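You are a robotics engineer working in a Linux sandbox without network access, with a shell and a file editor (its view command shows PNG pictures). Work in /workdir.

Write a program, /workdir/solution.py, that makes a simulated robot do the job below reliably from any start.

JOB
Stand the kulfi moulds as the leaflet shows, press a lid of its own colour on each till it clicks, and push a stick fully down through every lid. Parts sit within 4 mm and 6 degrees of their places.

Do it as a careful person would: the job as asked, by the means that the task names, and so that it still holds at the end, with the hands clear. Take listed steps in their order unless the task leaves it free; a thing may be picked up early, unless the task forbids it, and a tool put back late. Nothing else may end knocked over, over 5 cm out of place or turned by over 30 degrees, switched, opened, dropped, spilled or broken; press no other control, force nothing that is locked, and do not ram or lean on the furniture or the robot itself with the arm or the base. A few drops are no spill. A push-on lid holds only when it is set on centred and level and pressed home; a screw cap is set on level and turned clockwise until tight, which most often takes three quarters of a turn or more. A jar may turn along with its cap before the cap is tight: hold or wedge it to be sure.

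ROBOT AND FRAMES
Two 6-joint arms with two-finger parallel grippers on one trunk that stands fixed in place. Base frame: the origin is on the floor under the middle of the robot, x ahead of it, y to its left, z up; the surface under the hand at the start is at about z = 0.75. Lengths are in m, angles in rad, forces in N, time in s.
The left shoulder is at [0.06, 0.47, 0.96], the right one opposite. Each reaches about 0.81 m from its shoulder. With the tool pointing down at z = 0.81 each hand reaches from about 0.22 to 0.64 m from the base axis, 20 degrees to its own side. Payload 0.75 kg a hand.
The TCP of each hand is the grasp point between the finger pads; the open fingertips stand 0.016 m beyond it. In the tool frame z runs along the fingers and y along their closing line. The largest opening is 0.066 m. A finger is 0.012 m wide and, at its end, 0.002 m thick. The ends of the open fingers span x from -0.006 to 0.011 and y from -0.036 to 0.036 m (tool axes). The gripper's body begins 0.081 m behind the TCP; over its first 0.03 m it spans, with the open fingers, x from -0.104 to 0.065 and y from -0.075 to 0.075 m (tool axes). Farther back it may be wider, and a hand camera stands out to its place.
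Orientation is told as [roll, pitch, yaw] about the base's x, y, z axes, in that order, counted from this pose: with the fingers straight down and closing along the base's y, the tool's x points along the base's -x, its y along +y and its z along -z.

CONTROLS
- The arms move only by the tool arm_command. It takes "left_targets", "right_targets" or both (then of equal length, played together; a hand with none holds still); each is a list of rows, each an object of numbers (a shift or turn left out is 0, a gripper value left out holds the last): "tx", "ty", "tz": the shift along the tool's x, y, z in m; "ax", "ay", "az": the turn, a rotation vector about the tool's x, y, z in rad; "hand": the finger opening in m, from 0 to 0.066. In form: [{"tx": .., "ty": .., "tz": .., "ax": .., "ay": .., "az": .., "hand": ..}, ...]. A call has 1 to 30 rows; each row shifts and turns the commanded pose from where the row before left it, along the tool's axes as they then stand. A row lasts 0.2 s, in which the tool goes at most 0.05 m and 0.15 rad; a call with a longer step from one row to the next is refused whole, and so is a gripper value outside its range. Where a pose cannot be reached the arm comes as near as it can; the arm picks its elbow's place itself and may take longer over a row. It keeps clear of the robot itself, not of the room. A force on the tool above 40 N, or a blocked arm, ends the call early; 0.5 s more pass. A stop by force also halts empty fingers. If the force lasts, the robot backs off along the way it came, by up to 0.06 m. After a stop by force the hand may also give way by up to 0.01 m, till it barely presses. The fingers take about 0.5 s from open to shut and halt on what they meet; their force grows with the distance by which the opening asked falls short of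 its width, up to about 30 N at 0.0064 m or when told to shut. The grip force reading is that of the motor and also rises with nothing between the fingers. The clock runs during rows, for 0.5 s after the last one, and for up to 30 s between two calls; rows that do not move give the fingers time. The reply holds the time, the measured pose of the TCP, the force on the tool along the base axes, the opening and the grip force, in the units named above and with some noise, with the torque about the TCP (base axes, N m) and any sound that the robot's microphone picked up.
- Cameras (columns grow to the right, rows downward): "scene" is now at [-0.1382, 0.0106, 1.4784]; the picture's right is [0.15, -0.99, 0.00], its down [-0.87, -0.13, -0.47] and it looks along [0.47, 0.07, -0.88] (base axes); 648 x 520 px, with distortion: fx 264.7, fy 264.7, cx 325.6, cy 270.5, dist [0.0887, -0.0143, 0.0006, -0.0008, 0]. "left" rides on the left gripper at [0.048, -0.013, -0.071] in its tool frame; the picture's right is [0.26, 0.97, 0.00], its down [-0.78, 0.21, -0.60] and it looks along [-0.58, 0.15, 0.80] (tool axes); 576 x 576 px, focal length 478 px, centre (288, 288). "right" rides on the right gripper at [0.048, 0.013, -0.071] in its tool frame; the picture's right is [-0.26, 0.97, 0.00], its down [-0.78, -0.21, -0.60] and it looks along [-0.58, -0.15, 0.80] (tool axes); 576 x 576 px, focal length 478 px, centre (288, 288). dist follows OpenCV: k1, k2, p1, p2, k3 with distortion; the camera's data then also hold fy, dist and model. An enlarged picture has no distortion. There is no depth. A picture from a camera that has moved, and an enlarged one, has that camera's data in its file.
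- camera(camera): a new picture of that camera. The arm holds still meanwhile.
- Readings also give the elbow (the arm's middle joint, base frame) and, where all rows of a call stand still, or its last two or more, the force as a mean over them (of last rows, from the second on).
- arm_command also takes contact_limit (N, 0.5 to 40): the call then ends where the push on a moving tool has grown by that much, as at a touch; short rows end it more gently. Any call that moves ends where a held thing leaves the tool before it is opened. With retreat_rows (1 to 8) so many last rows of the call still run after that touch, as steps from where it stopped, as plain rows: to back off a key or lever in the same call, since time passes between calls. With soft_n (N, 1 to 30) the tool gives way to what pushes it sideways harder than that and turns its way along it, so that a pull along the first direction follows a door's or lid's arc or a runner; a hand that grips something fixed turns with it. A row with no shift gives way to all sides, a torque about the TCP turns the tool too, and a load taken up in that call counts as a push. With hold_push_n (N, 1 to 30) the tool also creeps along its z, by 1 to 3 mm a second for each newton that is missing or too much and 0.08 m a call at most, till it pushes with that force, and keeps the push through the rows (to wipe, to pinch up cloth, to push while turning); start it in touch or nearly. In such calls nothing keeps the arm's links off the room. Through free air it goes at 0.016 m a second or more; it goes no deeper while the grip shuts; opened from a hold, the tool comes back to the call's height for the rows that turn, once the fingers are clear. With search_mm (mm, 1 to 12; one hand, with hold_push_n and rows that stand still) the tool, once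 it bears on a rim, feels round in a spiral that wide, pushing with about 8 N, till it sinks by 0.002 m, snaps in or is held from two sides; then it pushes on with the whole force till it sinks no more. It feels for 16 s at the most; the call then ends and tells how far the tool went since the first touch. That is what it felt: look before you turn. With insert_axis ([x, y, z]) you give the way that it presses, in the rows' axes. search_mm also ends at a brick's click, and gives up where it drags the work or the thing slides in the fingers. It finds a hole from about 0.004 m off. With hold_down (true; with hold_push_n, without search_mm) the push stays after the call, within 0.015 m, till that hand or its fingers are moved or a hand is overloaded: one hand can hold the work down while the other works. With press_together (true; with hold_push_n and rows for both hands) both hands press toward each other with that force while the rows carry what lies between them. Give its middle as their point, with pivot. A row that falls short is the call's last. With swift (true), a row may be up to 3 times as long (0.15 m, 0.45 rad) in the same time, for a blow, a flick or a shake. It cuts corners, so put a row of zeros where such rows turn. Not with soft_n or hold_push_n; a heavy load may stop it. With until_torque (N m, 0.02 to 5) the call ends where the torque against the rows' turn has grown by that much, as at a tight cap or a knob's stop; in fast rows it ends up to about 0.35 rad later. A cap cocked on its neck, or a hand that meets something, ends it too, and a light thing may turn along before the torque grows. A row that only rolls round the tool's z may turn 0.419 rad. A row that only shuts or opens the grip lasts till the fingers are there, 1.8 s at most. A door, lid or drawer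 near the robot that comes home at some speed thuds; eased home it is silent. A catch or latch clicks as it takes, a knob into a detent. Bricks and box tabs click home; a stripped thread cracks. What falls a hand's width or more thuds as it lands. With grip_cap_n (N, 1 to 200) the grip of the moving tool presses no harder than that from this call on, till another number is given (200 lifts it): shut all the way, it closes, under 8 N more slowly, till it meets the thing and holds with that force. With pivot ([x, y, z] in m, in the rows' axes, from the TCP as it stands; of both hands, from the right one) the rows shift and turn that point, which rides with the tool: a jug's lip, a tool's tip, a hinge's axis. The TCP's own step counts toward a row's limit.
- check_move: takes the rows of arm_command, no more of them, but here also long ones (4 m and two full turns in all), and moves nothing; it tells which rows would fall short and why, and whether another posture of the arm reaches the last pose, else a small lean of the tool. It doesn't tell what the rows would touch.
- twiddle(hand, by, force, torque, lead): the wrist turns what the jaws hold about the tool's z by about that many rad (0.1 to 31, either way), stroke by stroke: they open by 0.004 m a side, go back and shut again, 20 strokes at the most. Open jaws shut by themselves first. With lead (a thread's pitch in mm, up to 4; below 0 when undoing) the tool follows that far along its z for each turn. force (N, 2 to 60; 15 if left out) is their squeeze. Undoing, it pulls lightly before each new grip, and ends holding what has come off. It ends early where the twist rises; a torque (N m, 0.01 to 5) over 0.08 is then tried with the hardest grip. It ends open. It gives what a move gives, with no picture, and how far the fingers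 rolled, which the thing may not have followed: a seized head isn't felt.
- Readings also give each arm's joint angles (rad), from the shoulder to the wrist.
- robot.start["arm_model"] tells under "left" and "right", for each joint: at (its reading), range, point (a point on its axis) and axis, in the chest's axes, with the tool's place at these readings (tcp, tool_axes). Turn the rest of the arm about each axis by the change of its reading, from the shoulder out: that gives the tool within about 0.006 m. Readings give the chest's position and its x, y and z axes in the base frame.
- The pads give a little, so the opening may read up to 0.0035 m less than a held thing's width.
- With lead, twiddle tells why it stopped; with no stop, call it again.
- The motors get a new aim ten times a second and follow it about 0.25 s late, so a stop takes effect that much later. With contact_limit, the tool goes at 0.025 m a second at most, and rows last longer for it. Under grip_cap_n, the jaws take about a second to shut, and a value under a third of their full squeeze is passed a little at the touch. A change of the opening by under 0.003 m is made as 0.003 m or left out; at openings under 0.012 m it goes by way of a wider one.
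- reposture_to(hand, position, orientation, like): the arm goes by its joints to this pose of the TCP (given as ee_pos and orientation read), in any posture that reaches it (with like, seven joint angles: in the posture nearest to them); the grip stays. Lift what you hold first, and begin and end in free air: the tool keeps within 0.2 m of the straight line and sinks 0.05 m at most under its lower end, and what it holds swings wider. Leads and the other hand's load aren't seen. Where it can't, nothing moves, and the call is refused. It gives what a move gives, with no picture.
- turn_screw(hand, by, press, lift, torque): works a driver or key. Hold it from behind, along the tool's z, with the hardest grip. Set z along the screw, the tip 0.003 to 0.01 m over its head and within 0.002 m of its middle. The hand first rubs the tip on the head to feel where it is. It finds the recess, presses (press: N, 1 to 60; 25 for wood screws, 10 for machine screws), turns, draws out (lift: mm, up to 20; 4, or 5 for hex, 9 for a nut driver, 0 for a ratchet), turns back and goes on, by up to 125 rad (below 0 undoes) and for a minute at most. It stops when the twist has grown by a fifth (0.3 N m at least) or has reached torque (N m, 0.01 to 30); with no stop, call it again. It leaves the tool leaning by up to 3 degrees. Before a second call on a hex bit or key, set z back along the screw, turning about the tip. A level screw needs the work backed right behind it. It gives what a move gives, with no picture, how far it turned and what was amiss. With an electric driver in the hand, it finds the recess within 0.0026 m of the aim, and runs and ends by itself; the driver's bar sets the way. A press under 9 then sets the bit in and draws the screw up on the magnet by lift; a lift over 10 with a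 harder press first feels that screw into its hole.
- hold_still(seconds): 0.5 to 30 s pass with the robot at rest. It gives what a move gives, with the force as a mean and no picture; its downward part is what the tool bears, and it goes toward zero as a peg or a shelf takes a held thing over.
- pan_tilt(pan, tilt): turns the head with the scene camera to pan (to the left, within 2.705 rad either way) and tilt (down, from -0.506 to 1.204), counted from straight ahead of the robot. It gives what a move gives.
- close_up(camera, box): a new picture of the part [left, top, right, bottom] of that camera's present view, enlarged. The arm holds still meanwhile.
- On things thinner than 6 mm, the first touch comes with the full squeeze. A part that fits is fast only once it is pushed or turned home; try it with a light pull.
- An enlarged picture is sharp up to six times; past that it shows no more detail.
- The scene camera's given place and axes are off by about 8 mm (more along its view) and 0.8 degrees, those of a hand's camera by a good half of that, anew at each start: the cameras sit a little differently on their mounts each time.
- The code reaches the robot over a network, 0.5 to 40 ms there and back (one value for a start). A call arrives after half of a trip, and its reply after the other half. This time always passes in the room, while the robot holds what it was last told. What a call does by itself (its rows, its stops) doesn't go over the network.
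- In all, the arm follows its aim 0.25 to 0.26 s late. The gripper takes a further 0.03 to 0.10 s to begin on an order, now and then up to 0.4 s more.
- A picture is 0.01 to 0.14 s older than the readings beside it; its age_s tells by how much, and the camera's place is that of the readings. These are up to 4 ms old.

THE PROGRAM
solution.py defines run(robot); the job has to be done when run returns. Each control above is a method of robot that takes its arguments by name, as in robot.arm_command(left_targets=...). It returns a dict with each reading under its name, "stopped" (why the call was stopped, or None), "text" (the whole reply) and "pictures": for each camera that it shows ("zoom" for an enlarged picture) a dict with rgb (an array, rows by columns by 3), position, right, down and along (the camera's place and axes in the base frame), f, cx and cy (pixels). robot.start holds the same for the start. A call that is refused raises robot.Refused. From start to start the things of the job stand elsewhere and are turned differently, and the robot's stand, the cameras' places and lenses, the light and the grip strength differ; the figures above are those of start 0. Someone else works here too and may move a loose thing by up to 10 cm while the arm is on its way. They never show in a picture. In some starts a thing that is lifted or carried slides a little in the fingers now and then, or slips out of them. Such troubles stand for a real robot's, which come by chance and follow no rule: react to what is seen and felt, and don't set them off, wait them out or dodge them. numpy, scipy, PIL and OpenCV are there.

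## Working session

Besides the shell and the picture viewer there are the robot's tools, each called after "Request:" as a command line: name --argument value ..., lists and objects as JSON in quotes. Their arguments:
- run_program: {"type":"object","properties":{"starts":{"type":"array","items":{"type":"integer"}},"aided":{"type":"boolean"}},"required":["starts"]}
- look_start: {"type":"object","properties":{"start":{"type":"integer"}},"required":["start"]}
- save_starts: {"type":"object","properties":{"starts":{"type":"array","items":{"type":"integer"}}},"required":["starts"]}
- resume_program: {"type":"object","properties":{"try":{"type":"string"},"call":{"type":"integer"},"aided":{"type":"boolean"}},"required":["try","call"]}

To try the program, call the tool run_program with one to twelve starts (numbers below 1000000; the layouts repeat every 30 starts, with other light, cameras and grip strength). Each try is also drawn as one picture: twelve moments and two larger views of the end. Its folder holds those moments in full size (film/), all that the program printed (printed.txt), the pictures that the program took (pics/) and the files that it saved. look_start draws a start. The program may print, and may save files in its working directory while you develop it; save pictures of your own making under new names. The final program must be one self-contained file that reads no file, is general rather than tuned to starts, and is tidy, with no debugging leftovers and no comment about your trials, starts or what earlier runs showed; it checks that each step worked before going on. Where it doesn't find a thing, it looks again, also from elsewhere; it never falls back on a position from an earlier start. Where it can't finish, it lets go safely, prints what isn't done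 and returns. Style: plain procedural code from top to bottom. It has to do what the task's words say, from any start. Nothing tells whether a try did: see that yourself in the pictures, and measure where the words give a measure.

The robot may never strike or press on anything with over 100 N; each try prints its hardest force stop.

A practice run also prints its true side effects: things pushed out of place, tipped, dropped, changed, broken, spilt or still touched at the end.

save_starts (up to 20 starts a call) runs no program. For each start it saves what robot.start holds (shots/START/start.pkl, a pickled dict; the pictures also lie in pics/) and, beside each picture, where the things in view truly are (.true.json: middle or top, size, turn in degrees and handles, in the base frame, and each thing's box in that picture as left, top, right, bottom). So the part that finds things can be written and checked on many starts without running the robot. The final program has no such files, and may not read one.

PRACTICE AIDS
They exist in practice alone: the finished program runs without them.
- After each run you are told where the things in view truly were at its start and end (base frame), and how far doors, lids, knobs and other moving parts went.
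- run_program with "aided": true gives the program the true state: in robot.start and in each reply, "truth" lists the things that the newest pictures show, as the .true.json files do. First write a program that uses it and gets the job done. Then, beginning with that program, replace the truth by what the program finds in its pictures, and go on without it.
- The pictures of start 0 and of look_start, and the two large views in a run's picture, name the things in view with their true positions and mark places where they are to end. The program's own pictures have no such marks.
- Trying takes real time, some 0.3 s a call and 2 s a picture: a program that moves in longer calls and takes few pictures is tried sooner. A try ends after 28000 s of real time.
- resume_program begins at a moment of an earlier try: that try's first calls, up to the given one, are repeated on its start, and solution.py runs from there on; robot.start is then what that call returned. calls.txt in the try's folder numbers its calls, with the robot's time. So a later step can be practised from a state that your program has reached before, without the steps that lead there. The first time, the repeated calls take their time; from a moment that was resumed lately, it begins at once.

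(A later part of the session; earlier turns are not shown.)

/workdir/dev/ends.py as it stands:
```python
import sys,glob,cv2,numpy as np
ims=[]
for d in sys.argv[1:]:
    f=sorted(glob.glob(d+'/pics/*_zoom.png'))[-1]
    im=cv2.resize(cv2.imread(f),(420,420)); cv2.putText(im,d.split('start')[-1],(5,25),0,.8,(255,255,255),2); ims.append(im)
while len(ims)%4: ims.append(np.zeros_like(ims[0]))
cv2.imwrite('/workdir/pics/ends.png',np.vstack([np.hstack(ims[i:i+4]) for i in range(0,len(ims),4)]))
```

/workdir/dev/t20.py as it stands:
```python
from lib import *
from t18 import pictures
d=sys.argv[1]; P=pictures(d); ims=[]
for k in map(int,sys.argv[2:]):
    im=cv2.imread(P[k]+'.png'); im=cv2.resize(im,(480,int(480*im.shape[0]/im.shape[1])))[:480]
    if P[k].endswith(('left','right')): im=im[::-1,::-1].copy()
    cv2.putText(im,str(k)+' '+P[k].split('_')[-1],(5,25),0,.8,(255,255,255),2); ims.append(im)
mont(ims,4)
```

Request:
run_program --starts '[178,179,180,181,182,183,184]'

```text
start 178: the program ran to its end; ended at 1080 s after 782 calls; force stops 0; side effects: none; picture: runs/038_start178/film.png
truly, at the start (base frame, m): green kulfi mould middle [0.625, 0.3, 0.809], turned -90.0 degrees; bamboo stick middle [0.48, -0.135, 0.832], turned -90.0 degrees; green kulfi mould middle [0.545, 0.225, 0.809], turned -90.0 degrees; bamboo stick middle [0.48, -0.175, 0.832], turned -90.0 degrees; yellow kulfi mould middle [0.545, 0.375, 0.809], turned -90.0 degrees; bamboo stick middle [0.48, -0.215, 0.832], turned -90.0 degrees; yellow kulfi mould middle [0.625, 0.225, 0.809], turned -90.0 degrees; bamboo stick middle [0.48, -0.255, 0.832], turned -90.0 degrees; pink kulfi mould middle [0.625, 0.375, 0.809], turned -90.0 degrees; bamboo stick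 middle [0.48, -0.295, 0.832], turned -90.0 degrees; pink kulfi mould middle [0.545, 0.3, 0.809], turned -90.0 degrees; bamboo stick middle [0.48, -0.335, 0.832], turned -90.0 degrees; green kulfi lid middle [0.645, -0.24, 0.769], turned 0.0 degrees; green kulfi lid middle [0.645, -0.322, 0.769], turned 0.0 degrees; yellow kulfi lid middle [0.723, -0.322, 0.769], turned 0.0 degrees; yellow kulfi lid middle [0.567, -0.322, 0.769], turned -90.0 degrees
truly, at the end (base frame, m): green kulfi mould middle [0.572, 0.024, 0.812], turned -129.0 degrees; bamboo stick middle [0.651, 0.026, 0.849], turned -90.0 degrees; green kulfi mould middle [0.652, 0.026, 0.812], turned -148.0 degrees; bamboo stick middle [0.573, 0.025, 0.849], turned -20.0 degrees; yellow kulfi mould middle [0.573, -0.052, 0.812], turned -106.0 degrees; bamboo stick middle [0.574, -0.13, 0.849], turned -80.0 degrees; yellow kulfi mould middle [0.652, -0.052, 0.812], turned -132.0 degrees; bamboo stick middle [0.652, -0.131, 0.849], turned -127.0 degrees; pink kulfi mould middle [0.652, -0.13, 0.812], turned -146.0 degrees; bamboo stick middle [0.573, -0.052, 0.849], turned -118.0 degrees; pink kulfi mould middle [0.573, -0.131, 0.812], turned -134.0 degrees; bamboo stick middle [0.652, -0.051, 0.849], turned -126.0 degrees; green kulfi lid middle [0.572, 0.024, 0.86], turned -30.0 degrees; green kulfi lid middle [0.652, 0.026, 0.86], turned -48.0 degrees; yellow kulfi lid middle [0.652, -0.052, 0.86], turned 2.0 degrees; yellow kulfi lid middle [0.573, -0.052, 0.86], turned -173.0 degrees
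All six moulds stand in the rack with their lids and sticks.

start 179: the program ran to its end; ended at 1061 s after 780 calls; force stops 0; side effects: none; picture: runs/038_start179/film.png
truly, at the start (base frame, m): green kulfi mould middle [0.625, 0.3, 0.809], turned -90.0 degrees; bamboo stick middle [0.48, -0.135, 0.832], turned -90.0 degrees; green kulfi mould middle [0.545, 0.225, 0.809], turned -90.0 degrees; bamboo stick middle [0.48, -0.175, 0.832], turned -90.0 degrees; yellow kulfi mould middle [0.545, 0.375, 0.809], turned -90.0 degrees; bamboo stick middle [0.48, -0.215, 0.832], turned -90.0 degrees; yellow kulfi mould middle [0.625, 0.225, 0.809], turned -90.0 degrees; bamboo stick middle [0.48, -0.255, 0.832], turned -90.0 degrees; pink kulfi mould middle [0.625, 0.375, 0.809], turned -90.0 degrees; bamboo stick middle [0.48, -0.295, 0.832], turned -90.0 degrees; pink kulfi mould middle [0.545, 0.3, 0.809], turned -90.0 degrees; bamboo stick middle [0.48, -0.335, 0.832], turned -90.0 degrees; green kulfi lid middle [0.645, -0.24, 0.769], turned 0.0 degrees; green kulfi lid middle [0.645, -0.322, 0.769], turned 0.0 degrees; yellow kulfi lid middle [0.723, -0.322, 0.769], turned 0.0 degrees; yellow kulfi lid middle [0.567, -0.322, 0.769], turned -90.0 degrees
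truly, at the end (base frame, m): green kulfi mould middle [0.574, 0.024, 0.812], turned -130.0 degrees; bamboo stick middle [0.652, 0.026, 0.849], turned -84.0 degrees; green kulfi mould middle [0.652, 0.025, 0.812], turned -152.0 degrees; bamboo stick middle [0.574, 0.025, 0.849], turned -23.0 degrees; yellow kulfi mould middle [0.574, -0.054, 0.812], turned -106.0 degrees; bamboo stick middle [0.652, -0.053, 0.849], turned -31.0 degrees; yellow kulfi mould middle [0.651, -0.054, 0.812], turned -97.0 degrees; bamboo stick middle [0.573, -0.132, 0.849], turned -78.0 degrees; pink kulfi mould middle [0.65, -0.132, 0.812], turned -142.0 degrees; bamboo stick middle [0.651, -0.132, 0.849], turned -131.0 degrees; pink kulfi mould middle [0.573, -0.132, 0.812], turned -120.0 degrees; bamboo stick middle [0.574, -0.055, 0.849], turned -115.0 degrees; green kulfi lid middle [0.574, 0.024, 0.86], turned -26.0 degrees; green kulfi lid middle [0.652, 0.025, 0.86], turned -45.0 degrees; yellow kulfi lid middle [0.651, -0.054, 0.86], turned 0.0 degrees; yellow kulfi lid middle [0.574, -0.054, 0.86], turned 173.0 degrees
All six moulds stand in the rack with their lids and sticks.

start 180: the program ran to its end; ended at 861 s after 633 calls; force stops 0; side effects: none; picture: runs/038_start180/film.png
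truly, at the start (base frame, m): green kulfi mould middle [0.475, 0.35, 0.809], turned -90.0 degrees; bamboo stick middle [0.33, -0.085, 0.832], turned -90.0 degrees; green kulfi mould middle [0.395, 0.275, 0.809], turned -90.0 degrees; bamboo stick middle [0.33, -0.125, 0.832], turned -90.0 degrees; yellow kulfi mould middle [0.395, 0.425, 0.809], turned -90.0 degrees; bamboo stick middle [0.33, -0.165, 0.832], turned -90.0 degrees; yellow kulfi mould middle [0.475, 0.275, 0.809], turned -90.0 degrees; bamboo stick middle [0.33, -0.205, 0.832], turned -90.0 degrees; pink kulfi mould middle [0.475, 0.425, 0.809], turned -90.0 degrees; bamboo stick middle [0.33, -0.245, 0.832], turned -90.0 degrees; pink kulfi mould middle [0.395, 0.35, 0.809], turned -90.0 degrees; bamboo stick middle [0.33, -0.285, 0.832], turned -90.0 degrees; green kulfi lid middle [0.495, -0.19, 0.769], turned 0.0 degrees; green kulfi lid middle [0.495, -0.272, 0.769], turned 0.0 degrees; yellow kulfi lid middle [0.573, -0.272, 0.769], turned 0.0 degrees; yellow kulfi lid middle [0.417, -0.272, 0.769], turned -90.0 degrees
truly, at the end (base frame, m): green kulfi mould middle [0.422, 0.076, 0.812], turned -92.0 degrees; bamboo stick middle [0.501, 0.074, 0.849], turned -65.0 degrees; green kulfi mould middle [0.5, 0.074, 0.812], turned -72.0 degrees; bamboo stick middle [0.422, 0.075, 0.849], turned -69.0 degrees; yellow kulfi mould middle [0.423, -0.003, 0.812], turned -106.0 degrees; bamboo stick middle [0.501, -0.001, 0.849], turned -65.0 degrees; yellow kulfi mould middle [0.501, -0.002, 0.812], turned -98.0 degrees; bamboo stick middle [0.424, -0.082, 0.849], turned -81.0 degrees; pink kulfi mould middle [0.424, -0.082, 0.812], turned -111.0 degrees; bamboo stick middle [0.501, -0.08,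 0.849], turned -113.0 degrees; pink kulfi mould middle [0.502, -0.08, 0.812], turned -150.0 degrees; bamboo stick middle [0.423, -0.003, 0.849], turned -105.0 degrees; green kulfi lid middle [0.422, 0.076, 0.86], turned -68.0 degrees; green kulfi lid middle [0.5, 0.074, 0.861], turned 71.0 degrees; yellow kulfi lid middle [0.501, -0.002, 0.86], turned -4.0 degrees; yellow kulfi lid middle [0.423, -0.003, 0.86], turned -173.0 degrees
All six moulds stand in the rack with their lids and sticks.

start 181: the program ran to its end; ended at 862 s after 648 calls; force stops 0; side effects: none; picture: runs/038_start181/film.png
truly, at the start (base frame, m): green kulfi mould middle [0.475, 0.15, 0.809], turned -90.0 degrees; bamboo stick middle [0.33, -0.285, 0.832], turned -90.0 degrees; green kulfi mould middle [0.395, 0.075, 0.809], turned -90.0 degrees; bamboo stick middle [0.33, -0.325, 0.832], turned -90.0 degrees; yellow kulfi mould middle [0.395, 0.225, 0.809], turned -90.0 degrees; bamboo stick middle [0.33, -0.365, 0.832], turned -90.0 degrees; yellow kulfi mould middle [0.475, 0.075, 0.809], turned -90.0 degrees; bamboo stick middle [0.33, -0.405, 0.832], turned -90.0 degrees; pink kulfi mould middle [0.475, 0.225, 0.809], turned -90.0 degrees; bamboo stick middle [0.33, -0.445, 0.832], turned -90.0 degrees; pink kulfi mould middle [0.395, 0.15, 0.809], turned -90.0 degrees; bamboo stick middle [0.33, -0.485, 0.832], turned -90.0 degrees; green kulfi lid middle [0.495, -0.39, 0.769], turned 0.0 degrees; green kulfi lid middle [0.495, -0.472, 0.769], turned 0.0 degrees; yellow kulfi lid middle [0.573, -0.472, 0.769], turned 0.0 degrees; yellow kulfi lid middle [0.417, -0.472, 0.769], turned -90.0 degrees
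truly, at the end (base frame, m): green kulfi mould middle [0.423, -0.126, 0.812], turned -148.0 degrees; bamboo stick middle [0.423, -0.282, 0.849], turned -86.0 degrees; green kulfi mould middle [0.502, -0.124, 0.812], turned -106.0 degrees; bamboo stick middle [0.501, -0.279, 0.849], turned -130.0 degrees; yellow kulfi mould middle [0.423, -0.202, 0.812], turned -104.0 degrees; bamboo stick middle [0.424, -0.202, 0.849], turned -119.0 degrees; yellow kulfi mould middle [0.502, -0.202, 0.812], turned -80.0 degrees; bamboo stick middle [0.501, -0.202, 0.849], turned -106.0 degrees; pink kulfi mould middle [0.423, -0.281, 0.812], turned -120.0 degrees; bamboo stick middle [0.423, -0.126, 0.849], turned -112.0 degrees; pink kulfi mould middle [0.501, -0.28, 0.812], turned -102.0 degrees; bamboo stick middle [0.502, -0.124, 0.849], turned -97.0 degrees; green kulfi lid middle [0.423, -0.126, 0.86], turned 0.0 degrees; green kulfi lid middle [0.502, -0.124, 0.86], turned -3.0 degrees; yellow kulfi lid middle [0.502, -0.202, 0.86], turned 7.0 degrees; yellow kulfi lid middle [0.424, -0.202, 0.861], turned -50.0 degrees
All six moulds stand in the rack with their lids and sticks.

start 182: the program ran to its end; ended at 880 s after 664 calls; force stops 0; side effects: none; picture: runs/038_start182/film.png
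truly, at the start (base frame, m): green kulfi mould middle [0.525, 0.15, 0.809], turned -90.0 degrees; bamboo stick middle [0.38, -0.285, 0.832], turned -90.0 degrees; green kulfi mould middle [0.445, 0.075, 0.809], turned -90.0 degrees; bamboo stick middle [0.38, -0.325, 0.832], turned -90.0 degrees; yellow kulfi mould middle [0.445, 0.225, 0.809], turned -90.0 degrees; bamboo stick middle [0.38, -0.365, 0.832], turned -90.0 degrees; yellow kulfi mould middle [0.525, 0.075, 0.809], turned -90.0 degrees; bamboo stick middle [0.38, -0.405, 0.832], turned -90.0 degrees; pink kulfi mould middle [0.525, 0.225, 0.809], turned -90.0 degrees; bamboo stick middle [0.38, -0.445, 0.832], turned -90.0 degrees; pink kulfi mould middle [0.445, 0.15, 0.809], turned -90.0 degrees; bamboo stick middle [0.38, -0.485, 0.832], turned -90.0 degrees; green kulfi lid middle [0.545, -0.39, 0.769], turned 0.0 degrees; green kulfi lid middle [0.545, -0.472, 0.769], turned 0.0 degrees; yellow kulfi lid middle [0.623, -0.472, 0.769], turned 0.0 degrees; yellow kulfi lid middle [0.467, -0.472, 0.769], turned -90.0 degrees
truly, at the end (base frame, m): green kulfi mould middle [0.473, -0.126, 0.812], turned -37.0 degrees; bamboo stick middle [0.473, -0.281, 0.849], turned -73.0 degrees; green kulfi mould middle [0.55, -0.124, 0.812], turned -103.0 degrees; bamboo stick middle [0.55, -0.281, 0.849], turned -137.0 degrees; yellow kulfi mould middle [0.474, -0.203, 0.812], turned -100.0 degrees; bamboo stick middle [0.474, -0.202, 0.849], turned -108.0 degrees; yellow kulfi mould middle [0.552, -0.204, 0.812], turned -82.0 degrees; bamboo stick middle [0.552, -0.203, 0.849], turned -130.0 degrees; pink kulfi mould middle [0.473, -0.281, 0.812], turned -128.0 degrees; bamboo stick middle [0.473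, -0.126, 0.849], turned -136.0 degrees; pink kulfi mould middle [0.551, -0.281, 0.812], turned -90.0 degrees; bamboo stick middle [0.549, -0.123, 0.849], turned -94.0 degrees; green kulfi lid middle [0.473, -0.126, 0.86], turned 0.0 degrees; green kulfi lid middle [0.55, -0.124, 0.86], turned 4.0 degrees; yellow kulfi lid middle [0.552, -0.204, 0.86], turned 5.0 degrees; yellow kulfi lid middle [0.475, -0.203, 0.861], turned -52.0 degrees
All six moulds stand in the rack with their lids and sticks.

start 183: the program ran to its end; ended at 996 s after 765 calls; force stops 0; side effects: none; picture: runs/038_start183/film.png
truly, at the start (base frame, m): green kulfi mould middle [0.525, 0.25, 0.809], turned -90.0 degrees; bamboo stick middle [0.38, -0.185, 0.832], turned -90.0 degrees; green kulfi mould middle [0.445, 0.175, 0.809], turned -90.0 degrees; bamboo stick middle [0.38, -0.225, 0.832], turned -90.0 degrees; yellow kulfi mould middle [0.445, 0.325, 0.809], turned -90.0 degrees; bamboo stick middle [0.38, -0.265, 0.832], turned -90.0 degrees; yellow kulfi mould middle [0.525, 0.175, 0.809], turned -90.0 degrees; bamboo stick middle [0.38, -0.305, 0.832], turned -90.0 degrees; pink kulfi mould middle [0.525, 0.325, 0.809], turned -90.0 degrees; bamboo stick middle [0.38, -0.345, 0.832], turned -90.0 degrees; pink kulfi mould middle [0.445, 0.25, 0.809], turned -90.0 degrees; bamboo stick middle [0.38, -0.385, 0.832], turned -90.0 degrees; green kulfi lid middle [0.545, -0.29, 0.769], turned 0.0 degrees; green kulfi lid middle [0.545, -0.372, 0.769], turned 0.0 degrees; yellow kulfi lid middle [0.623, -0.372, 0.769], turned 0.0 degrees; yellow kulfi lid middle [0.467, -0.372, 0.769], turned -90.0 degrees
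truly, at the end (base frame, m): green kulfi mould middle [0.473, -0.026, 0.812], turned -36.0 degrees; bamboo stick middle [0.473, -0.18, 0.849], turned -81.0 degrees; green kulfi mould middle [0.551, -0.025, 0.812], turned -171.0 degrees; bamboo stick middle [0.551, -0.179, 0.849], turned -129.0 degrees; yellow kulfi mould middle [0.472, -0.102, 0.812], turned -92.0 degrees; bamboo stick middle [0.472, -0.103, 0.849], turned -121.0 degrees; yellow kulfi mould middle [0.55, -0.102, 0.812], turned -118.0 degrees; bamboo stick middle [0.55, -0.103, 0.849], turned -139.0 degrees; pink kulfi mould middle [0.551, -0.18, 0.812], turned -125.0 degrees; bamboo stick middle [0.473, -0.026, 0.849], turned -114.0 degrees; pink kulfi mould middle [0.474, -0.18, 0.812], turned -99.0 degrees; bamboo stick middle [0.551, -0.025, 0.849], turned -127.0 degrees; green kulfi lid middle [0.473, -0.026, 0.86], turned 10.0 degrees; green kulfi lid middle [0.551, -0.025, 0.86], turned -1.0 degrees; yellow kulfi lid middle [0.55, -0.102, 0.86], turned -6.0 degrees; yellow kulfi lid middle [0.472, -0.102, 0.86], turned -78.0 degrees
All six moulds stand in the rack with their lids and sticks.

start 184: the program ran to its end; ended at 943 s after 701 calls; force stops 0; side effects: none; picture: runs/038_start184/film.png
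truly, at the start (base frame, m): green kulfi mould middle [0.575, 0.3, 0.809], turned -90.0 degrees; bamboo stick middle [0.43, -0.135, 0.832], turned -90.0 degrees; green kulfi mould middle [0.495, 0.225, 0.809], turned -90.0 degrees; bamboo stick middle [0.43, -0.175, 0.832], turned -90.0 degrees; yellow kulfi mould middle [0.495, 0.375, 0.809], turned -90.0 degrees; bamboo stick middle [0.43, -0.215, 0.832], turned -90.0 degrees; yellow kulfi mould middle [0.575, 0.225, 0.809], turned -90.0 degrees; bamboo stick middle [0.43, -0.255, 0.832], turned -90.0 degrees; pink kulfi mould middle [0.575, 0.375, 0.809], turned -90.0 degrees; bamboo stick middle [0.43, -0.295, 0.832], turned -90.0 degrees; pink kulfi mould middle [0.495, 0.3, 0.809], turned -90.0 degrees; bamboo stick middle [0.43, -0.335, 0.832], turned -90.0 degrees; green kulfi lid middle [0.595, -0.24, 0.769], turned 0.0 degrees; green kulfi lid middle [0.595, -0.322, 0.769], turned 0.0 degrees; yellow kulfi lid middle [0.673, -0.322, 0.769], turned 0.0 degrees; yellow kulfi lid middle [0.517, -0.322, 0.769], turned -90.0 degrees
truly, at the end (base frame, m): green kulfi mould middle [0.522, 0.025, 0.812], turned -26.0 degrees; bamboo stick middle [0.6, 0.023, 0.849], turned -80.0 degrees; green kulfi mould middle [0.6, 0.024, 0.812], turned -163.0 degrees; bamboo stick middle [0.524, -0.13, 0.849], turned -75.0 degrees; yellow kulfi mould middle [0.524, -0.054, 0.812], turned -96.0 degrees; bamboo stick middle [0.602, -0.131, 0.849], turned -126.0 degrees; yellow kulfi mould middle [0.6, -0.054, 0.812], turned -110.0 degrees; bamboo stick middle [0.524, -0.053, 0.849], turned -135.0 degrees; pink kulfi mould middle [0.602, -0.13, 0.812], turned -164.0 degrees; bamboo stick middle [0.6, -0.054, 0.849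], turned -122.0 degrees; pink kulfi mould middle [0.524, -0.131, 0.812], turned -136.0 degrees; bamboo stick middle [0.522, 0.024, 0.849], turned -114.0 degrees; green kulfi lid middle [0.522, 0.025, 0.86], turned 8.0 degrees; green kulfi lid middle [0.6, 0.024, 0.86], turned -41.0 degrees; yellow kulfi lid middle [0.6, -0.054, 0.86], turned -6.0 degrees; yellow kulfi lid middle [0.524, -0.054, 0.86], turned 174.0 degrees
All six moulds stand in the rack with their lids and sticks.
```

```bash
cd /workdir && grep -n pan_tilt runs/038_start*/calls.txt; python3 dev/ends.py runs/038_start*; cmp solution.py /tmp/final_v2.py && echo same
```

```text
runs/038_start178/calls.txt:3:3 11.6 s pan_tilt
runs/038_start178/calls.txt:100:100 156.5 s pan_tilt
runs/038_start179/calls.txt:3:3 12.2 s pan_tilt
runs/038_start180/calls.txt:3:3 14.3 s pan_tilt
runs/038_start180/calls.txt:180:180 276.4 s pan_tilt
runs/038_start181/calls.txt:3:3 14.3 s pan_tilt
runs/038_start181/calls.txt:54:54 89.9 s pan_tilt
runs/038_start182/calls.txt:3:3 14.3 s pan_tilt
runs/038_start183/calls.txt:3:3 13.9 s pan_tilt
runs/038_start183/calls.txt:216:216 332.5 s pan_tilt
runs/038_start183/calls.txt:231:231 343.2 s pan_tilt
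runs/038_start183/calls.txt:247:247 356.0 s pan_tilt
runs/038_start183/calls.txt:265:265 379.1 s pan_tilt
runs/038_start184/calls.txt:3:3 13.9 s pan_tilt
same
```

View /workdir/pics/ends.png

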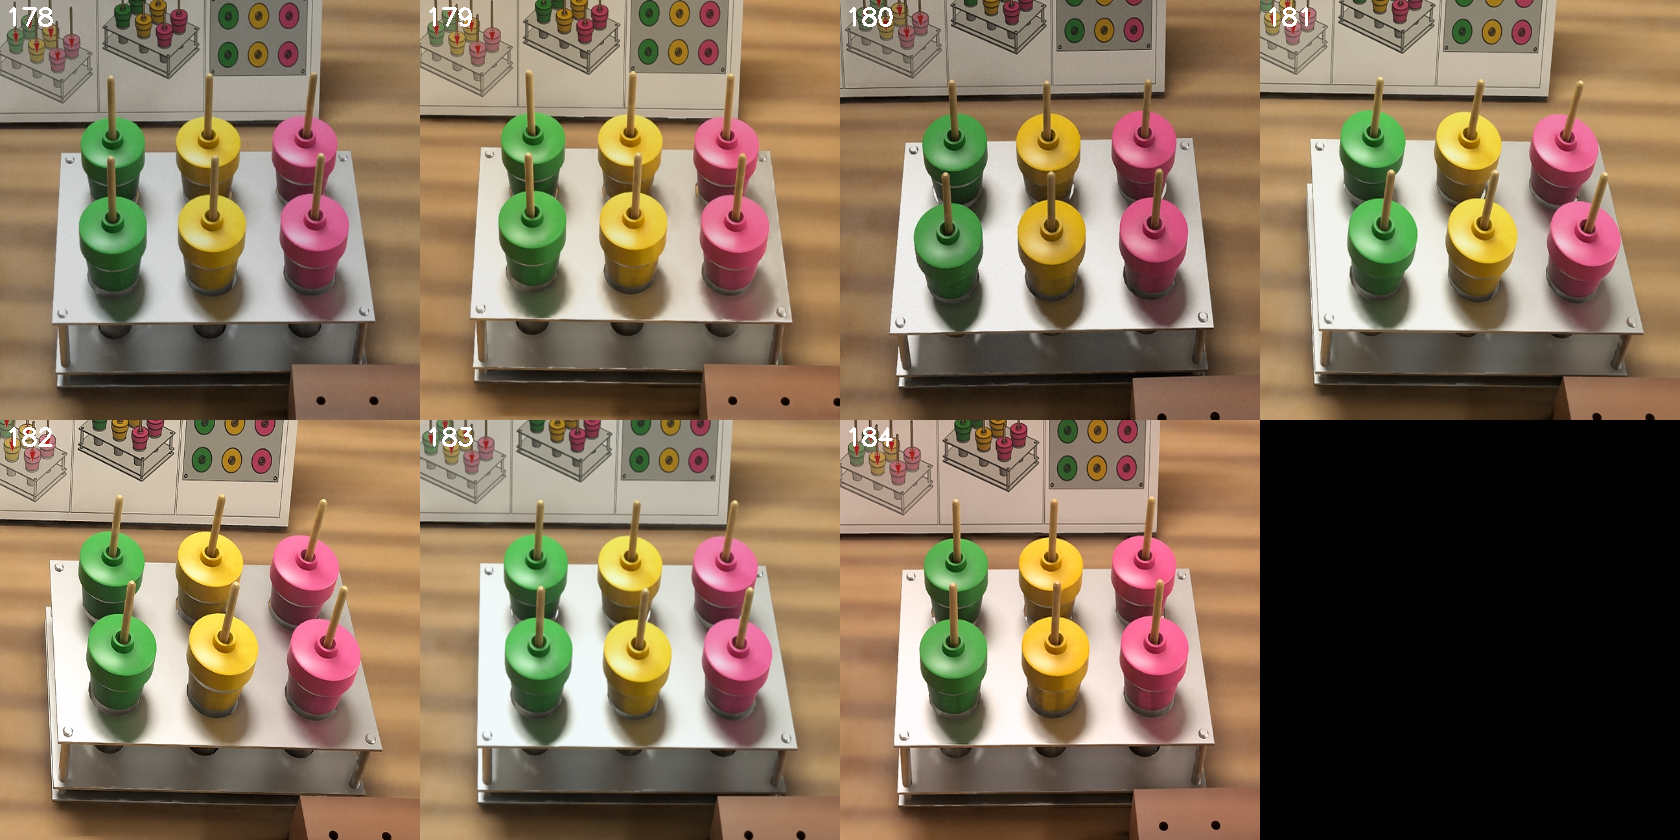

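```bash
cd /workdir && for p in "178 100 14" "180 180 14" "181 54 14" "183 216 75"; do set -- $p; echo == $1; sed -n "$(($2-22)),$(($2+$3))p" runs/038_start$1/calls.txt | awk '{printf "%s:%s ", $1, ($4=="arm_command"?"A":$4)}'; echo; done
```

```text
== 178
78:A 79:close_up 80:camera 81:A 82:A 83:A 84:A 85:camera 86:A 87:A 88:camera 89:camera 90:A 91:camera 92:A 93:camera 94:A 95:A 96:A 97:A 98:A 99:A 100:pan_tilt 101:camera 102:close_up 103:close_up 104:close_up 105:close_up 106:close_up 107:close_up 108:close_up 109:A 110:camera 111:A 112:camera 113:A 114:A 
== 180
158:A 159:A 160:camera 161:A 162:A 163:close_up 164:camera 165:A 166:A 167:close_up 168:camera 169:A 170:A 171:A 172:A 173:A 174:A 175:camera 176:A 177:A 178:camera 179:A 180:pan_tilt 181:camera 182:close_up 183:close_up 184:close_up 185:close_up 186:close_up 187:close_up 188:A 189:A 190:camera 191:A 192:camera 193:A 194:A 
== 181
32:camera 33:A 34:A 35:A 36:A 37:A 38:A 39:camera 40:A 41:A 42:camera 43:camera 44:A 45:camera 46:A 47:camera 48:A 49:A 50:A 51:A 52:A 53:A 54:pan_tilt 55:camera 56:close_up 57:close_up 58:close_up 59:close_up 60:close_up 61:close_up 62:A 63:A 64:camera 65:A 66:camera 67:A 68:A 
== 183
194:close_up 195:camera 196:A 197:close_up 198:camera 199:A 200:A 201:A 202:A 203:camera 204:A 205:A 206:camera 207:A 208:camera 209:A 210:A 211:A 212:A 213:A 214:camera 215:A 216:pan_tilt 217:camera 218:close_up 219:close_up 220:close_up 221:close_up 222:close_up 223:close_up 224:close_up 225:close_up 226:close_up 227:close_up 228:close_up 229:camera 230:close_up 231:pan_tilt 232:camera 233:close_up 234:close_up 235:close_up 236:close_up 237:close_up 238:close_up 239:close_up 240:close_up 241:close_up 242:close_up 243:close_up 244:close_up 245:camera 246:close_up 247:pan_tilt 248:camera 249:close_up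 250:close_up 251:close_up 252:close_up 253:close_up 254:close_up 255:close_up 256:close_up 257:close_up 258:close_up 259:camera 260:close_up 261:A 262:A 263:A 264:A 265:pan_tilt 266:camera 267:close_up 268:close_up 269:close_up 270:close_up 271:close_up 272:close_up 273:close_up 274:A 275:camera 276:A 277:camera 278:A 279:A 280:A 281:A 282:camera 283:A 284:close_up 285:camera 286:A 287:A 288:A 289:close_up 290:camera 291:A 
```

```bash
cd /workdir/dev && python3 t20.py ../runs/038_start178 91 93 102 112 && cp ../pics/m1.png ../pics/ra.png; python3 t20.py ../runs/038_start180 168 175 178 182 && cp ../pics/m1.png ../pics/rb.png; python3 t20.py ../runs/038_start181 45 47 56 66 && cp ../pics/m1.png ../pics/rc.png; python3 -c "
import cv2,numpy as np
ims=[cv2.imread('../pics/r%s.png'%k) for k in 'abc']
cv2.imwrite('../pics/r3.png',np.vstack(ims))"; python3 t20.py ../runs/038_start183 203 206 208 214 218 219 233 249 267 275 277 282 && cp ../pics/m1.png ../pics/r183.png
```

```text
(no output)
```

View /workdir/pics/r3.png

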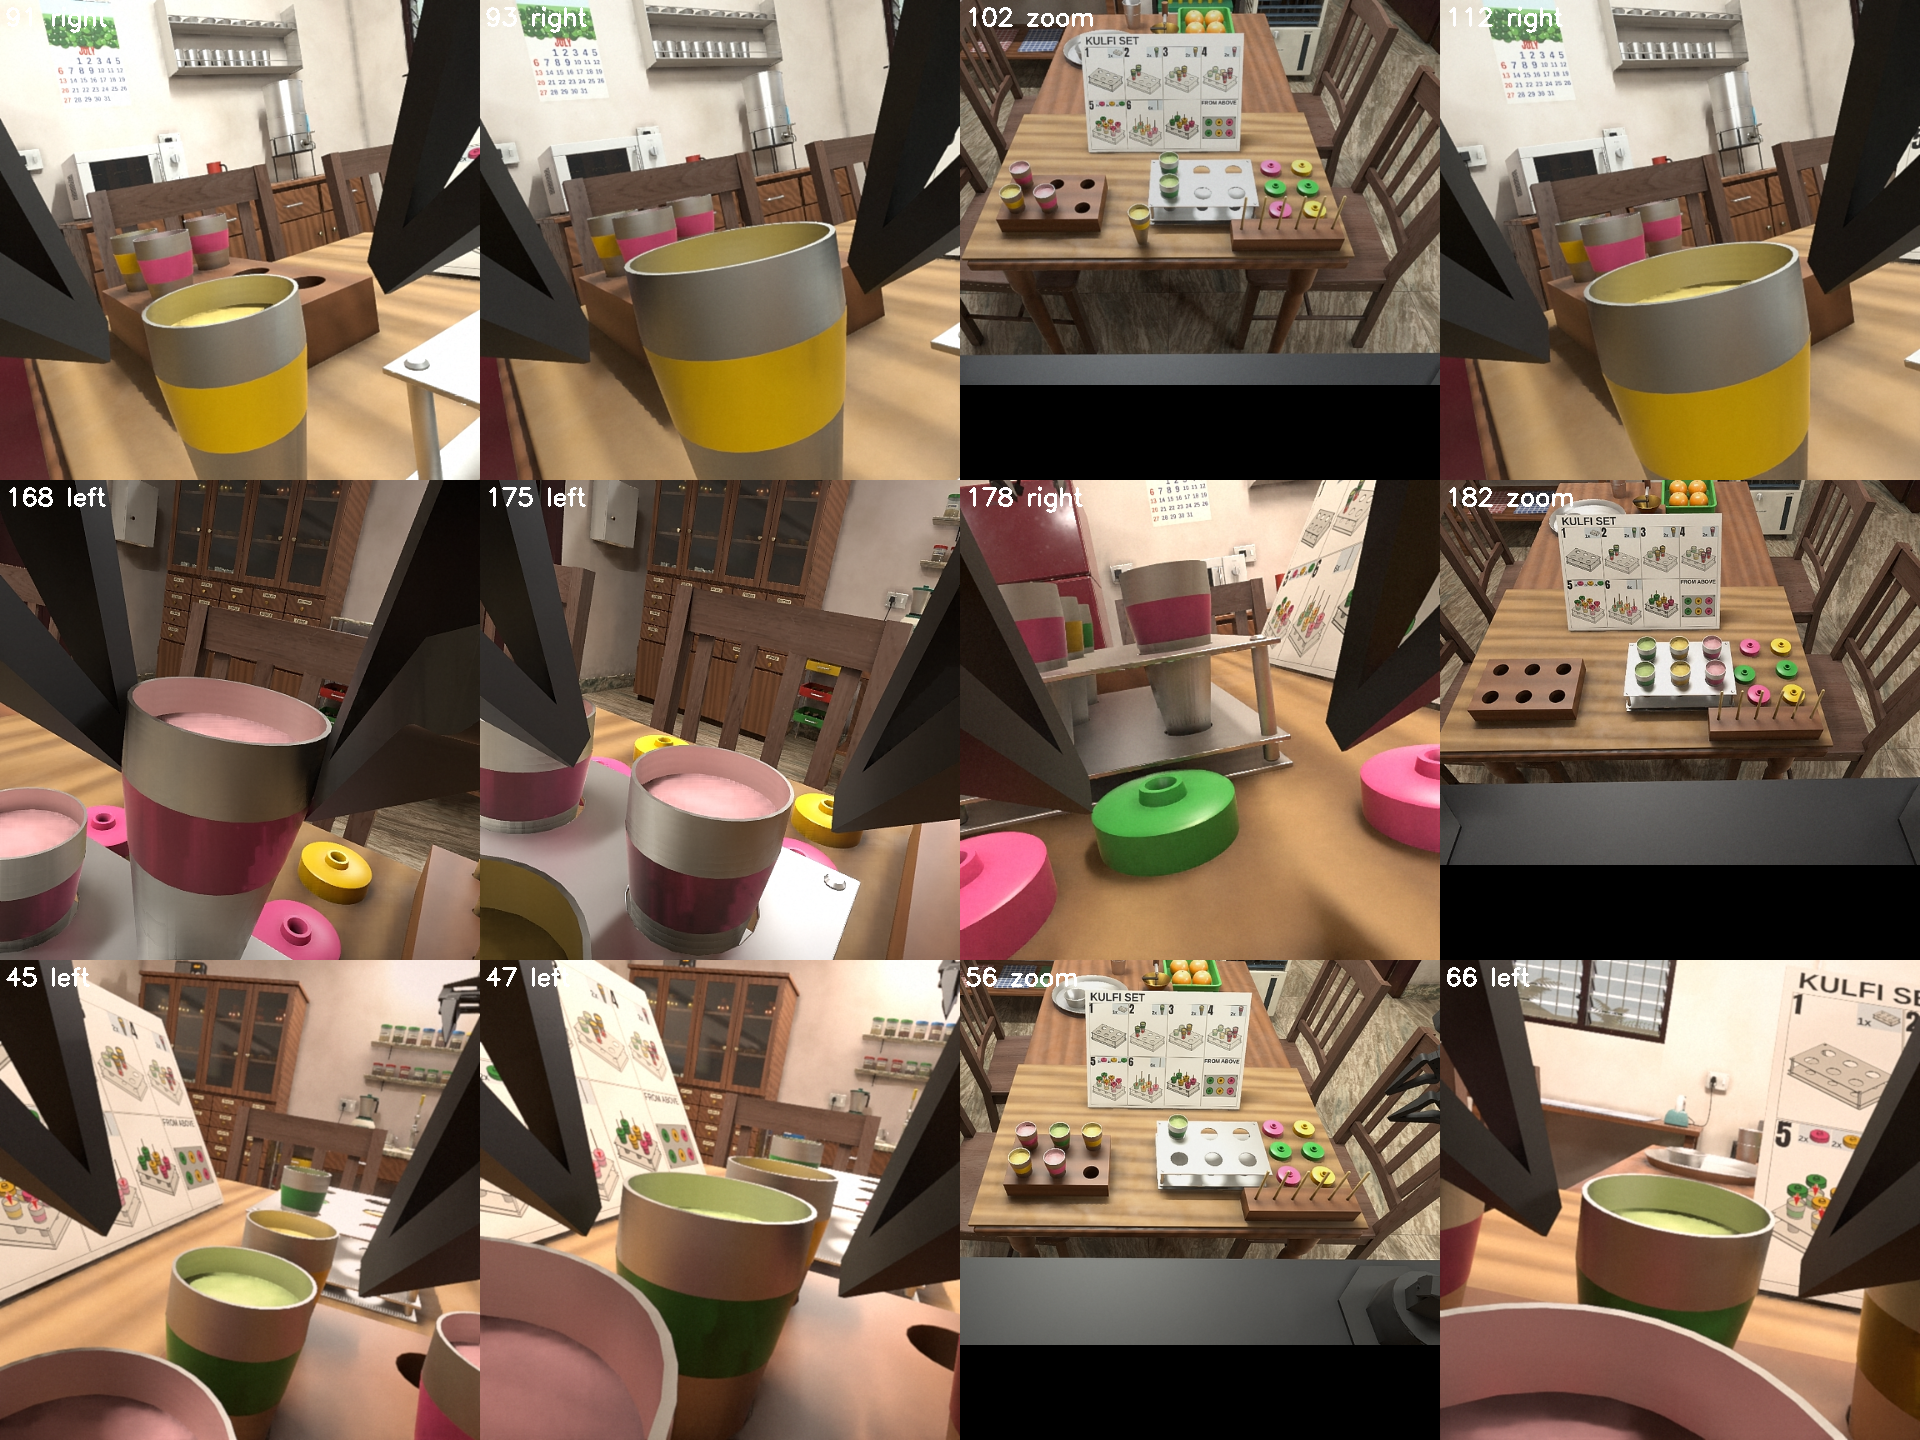

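View /workdir/pics/r183.png

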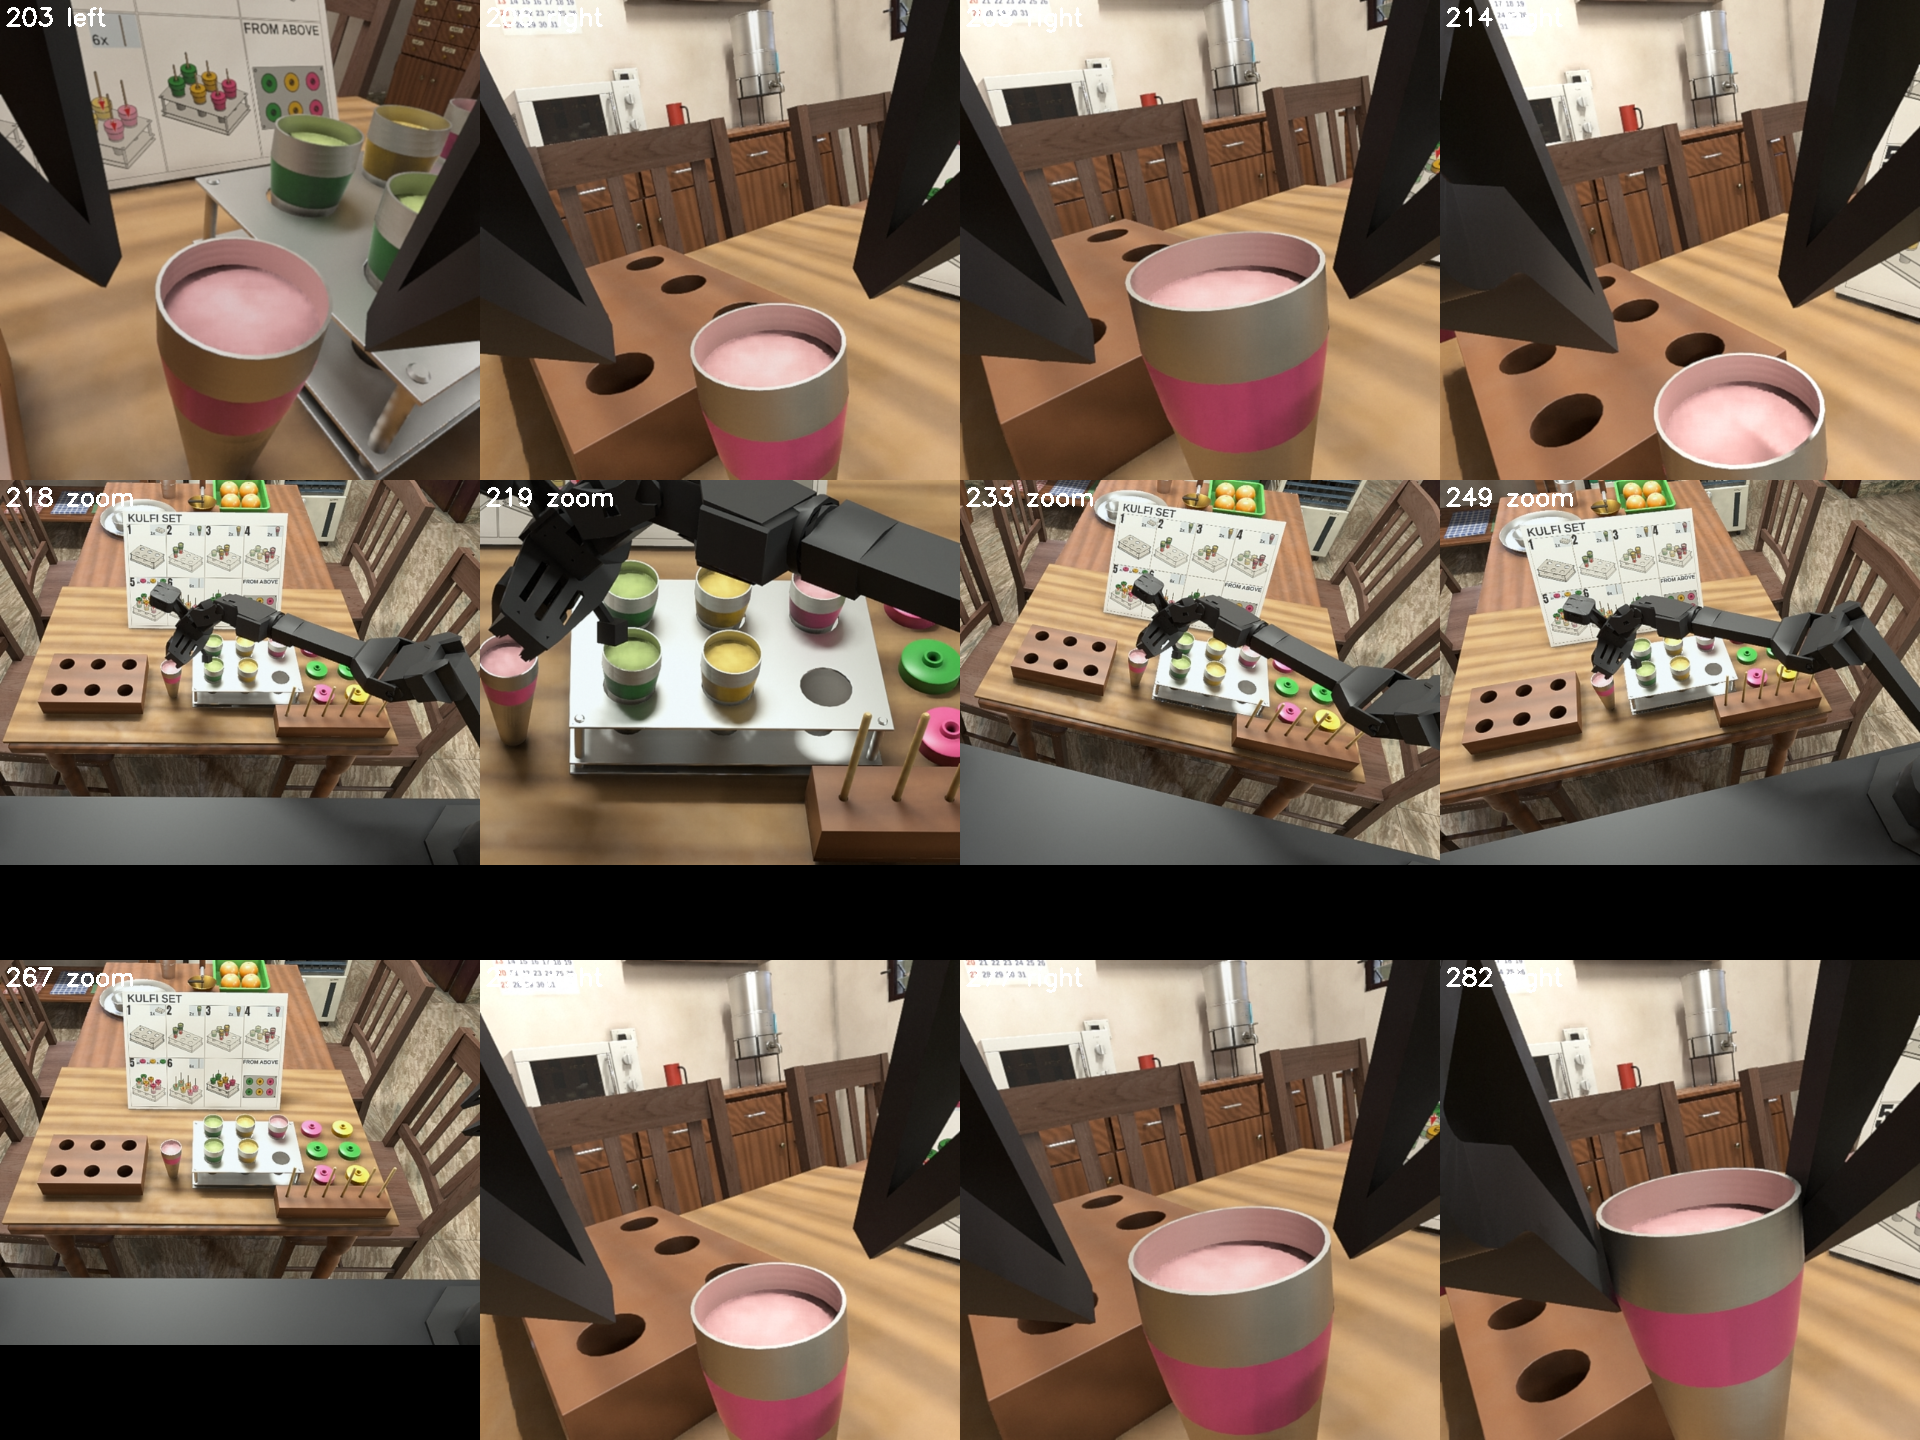

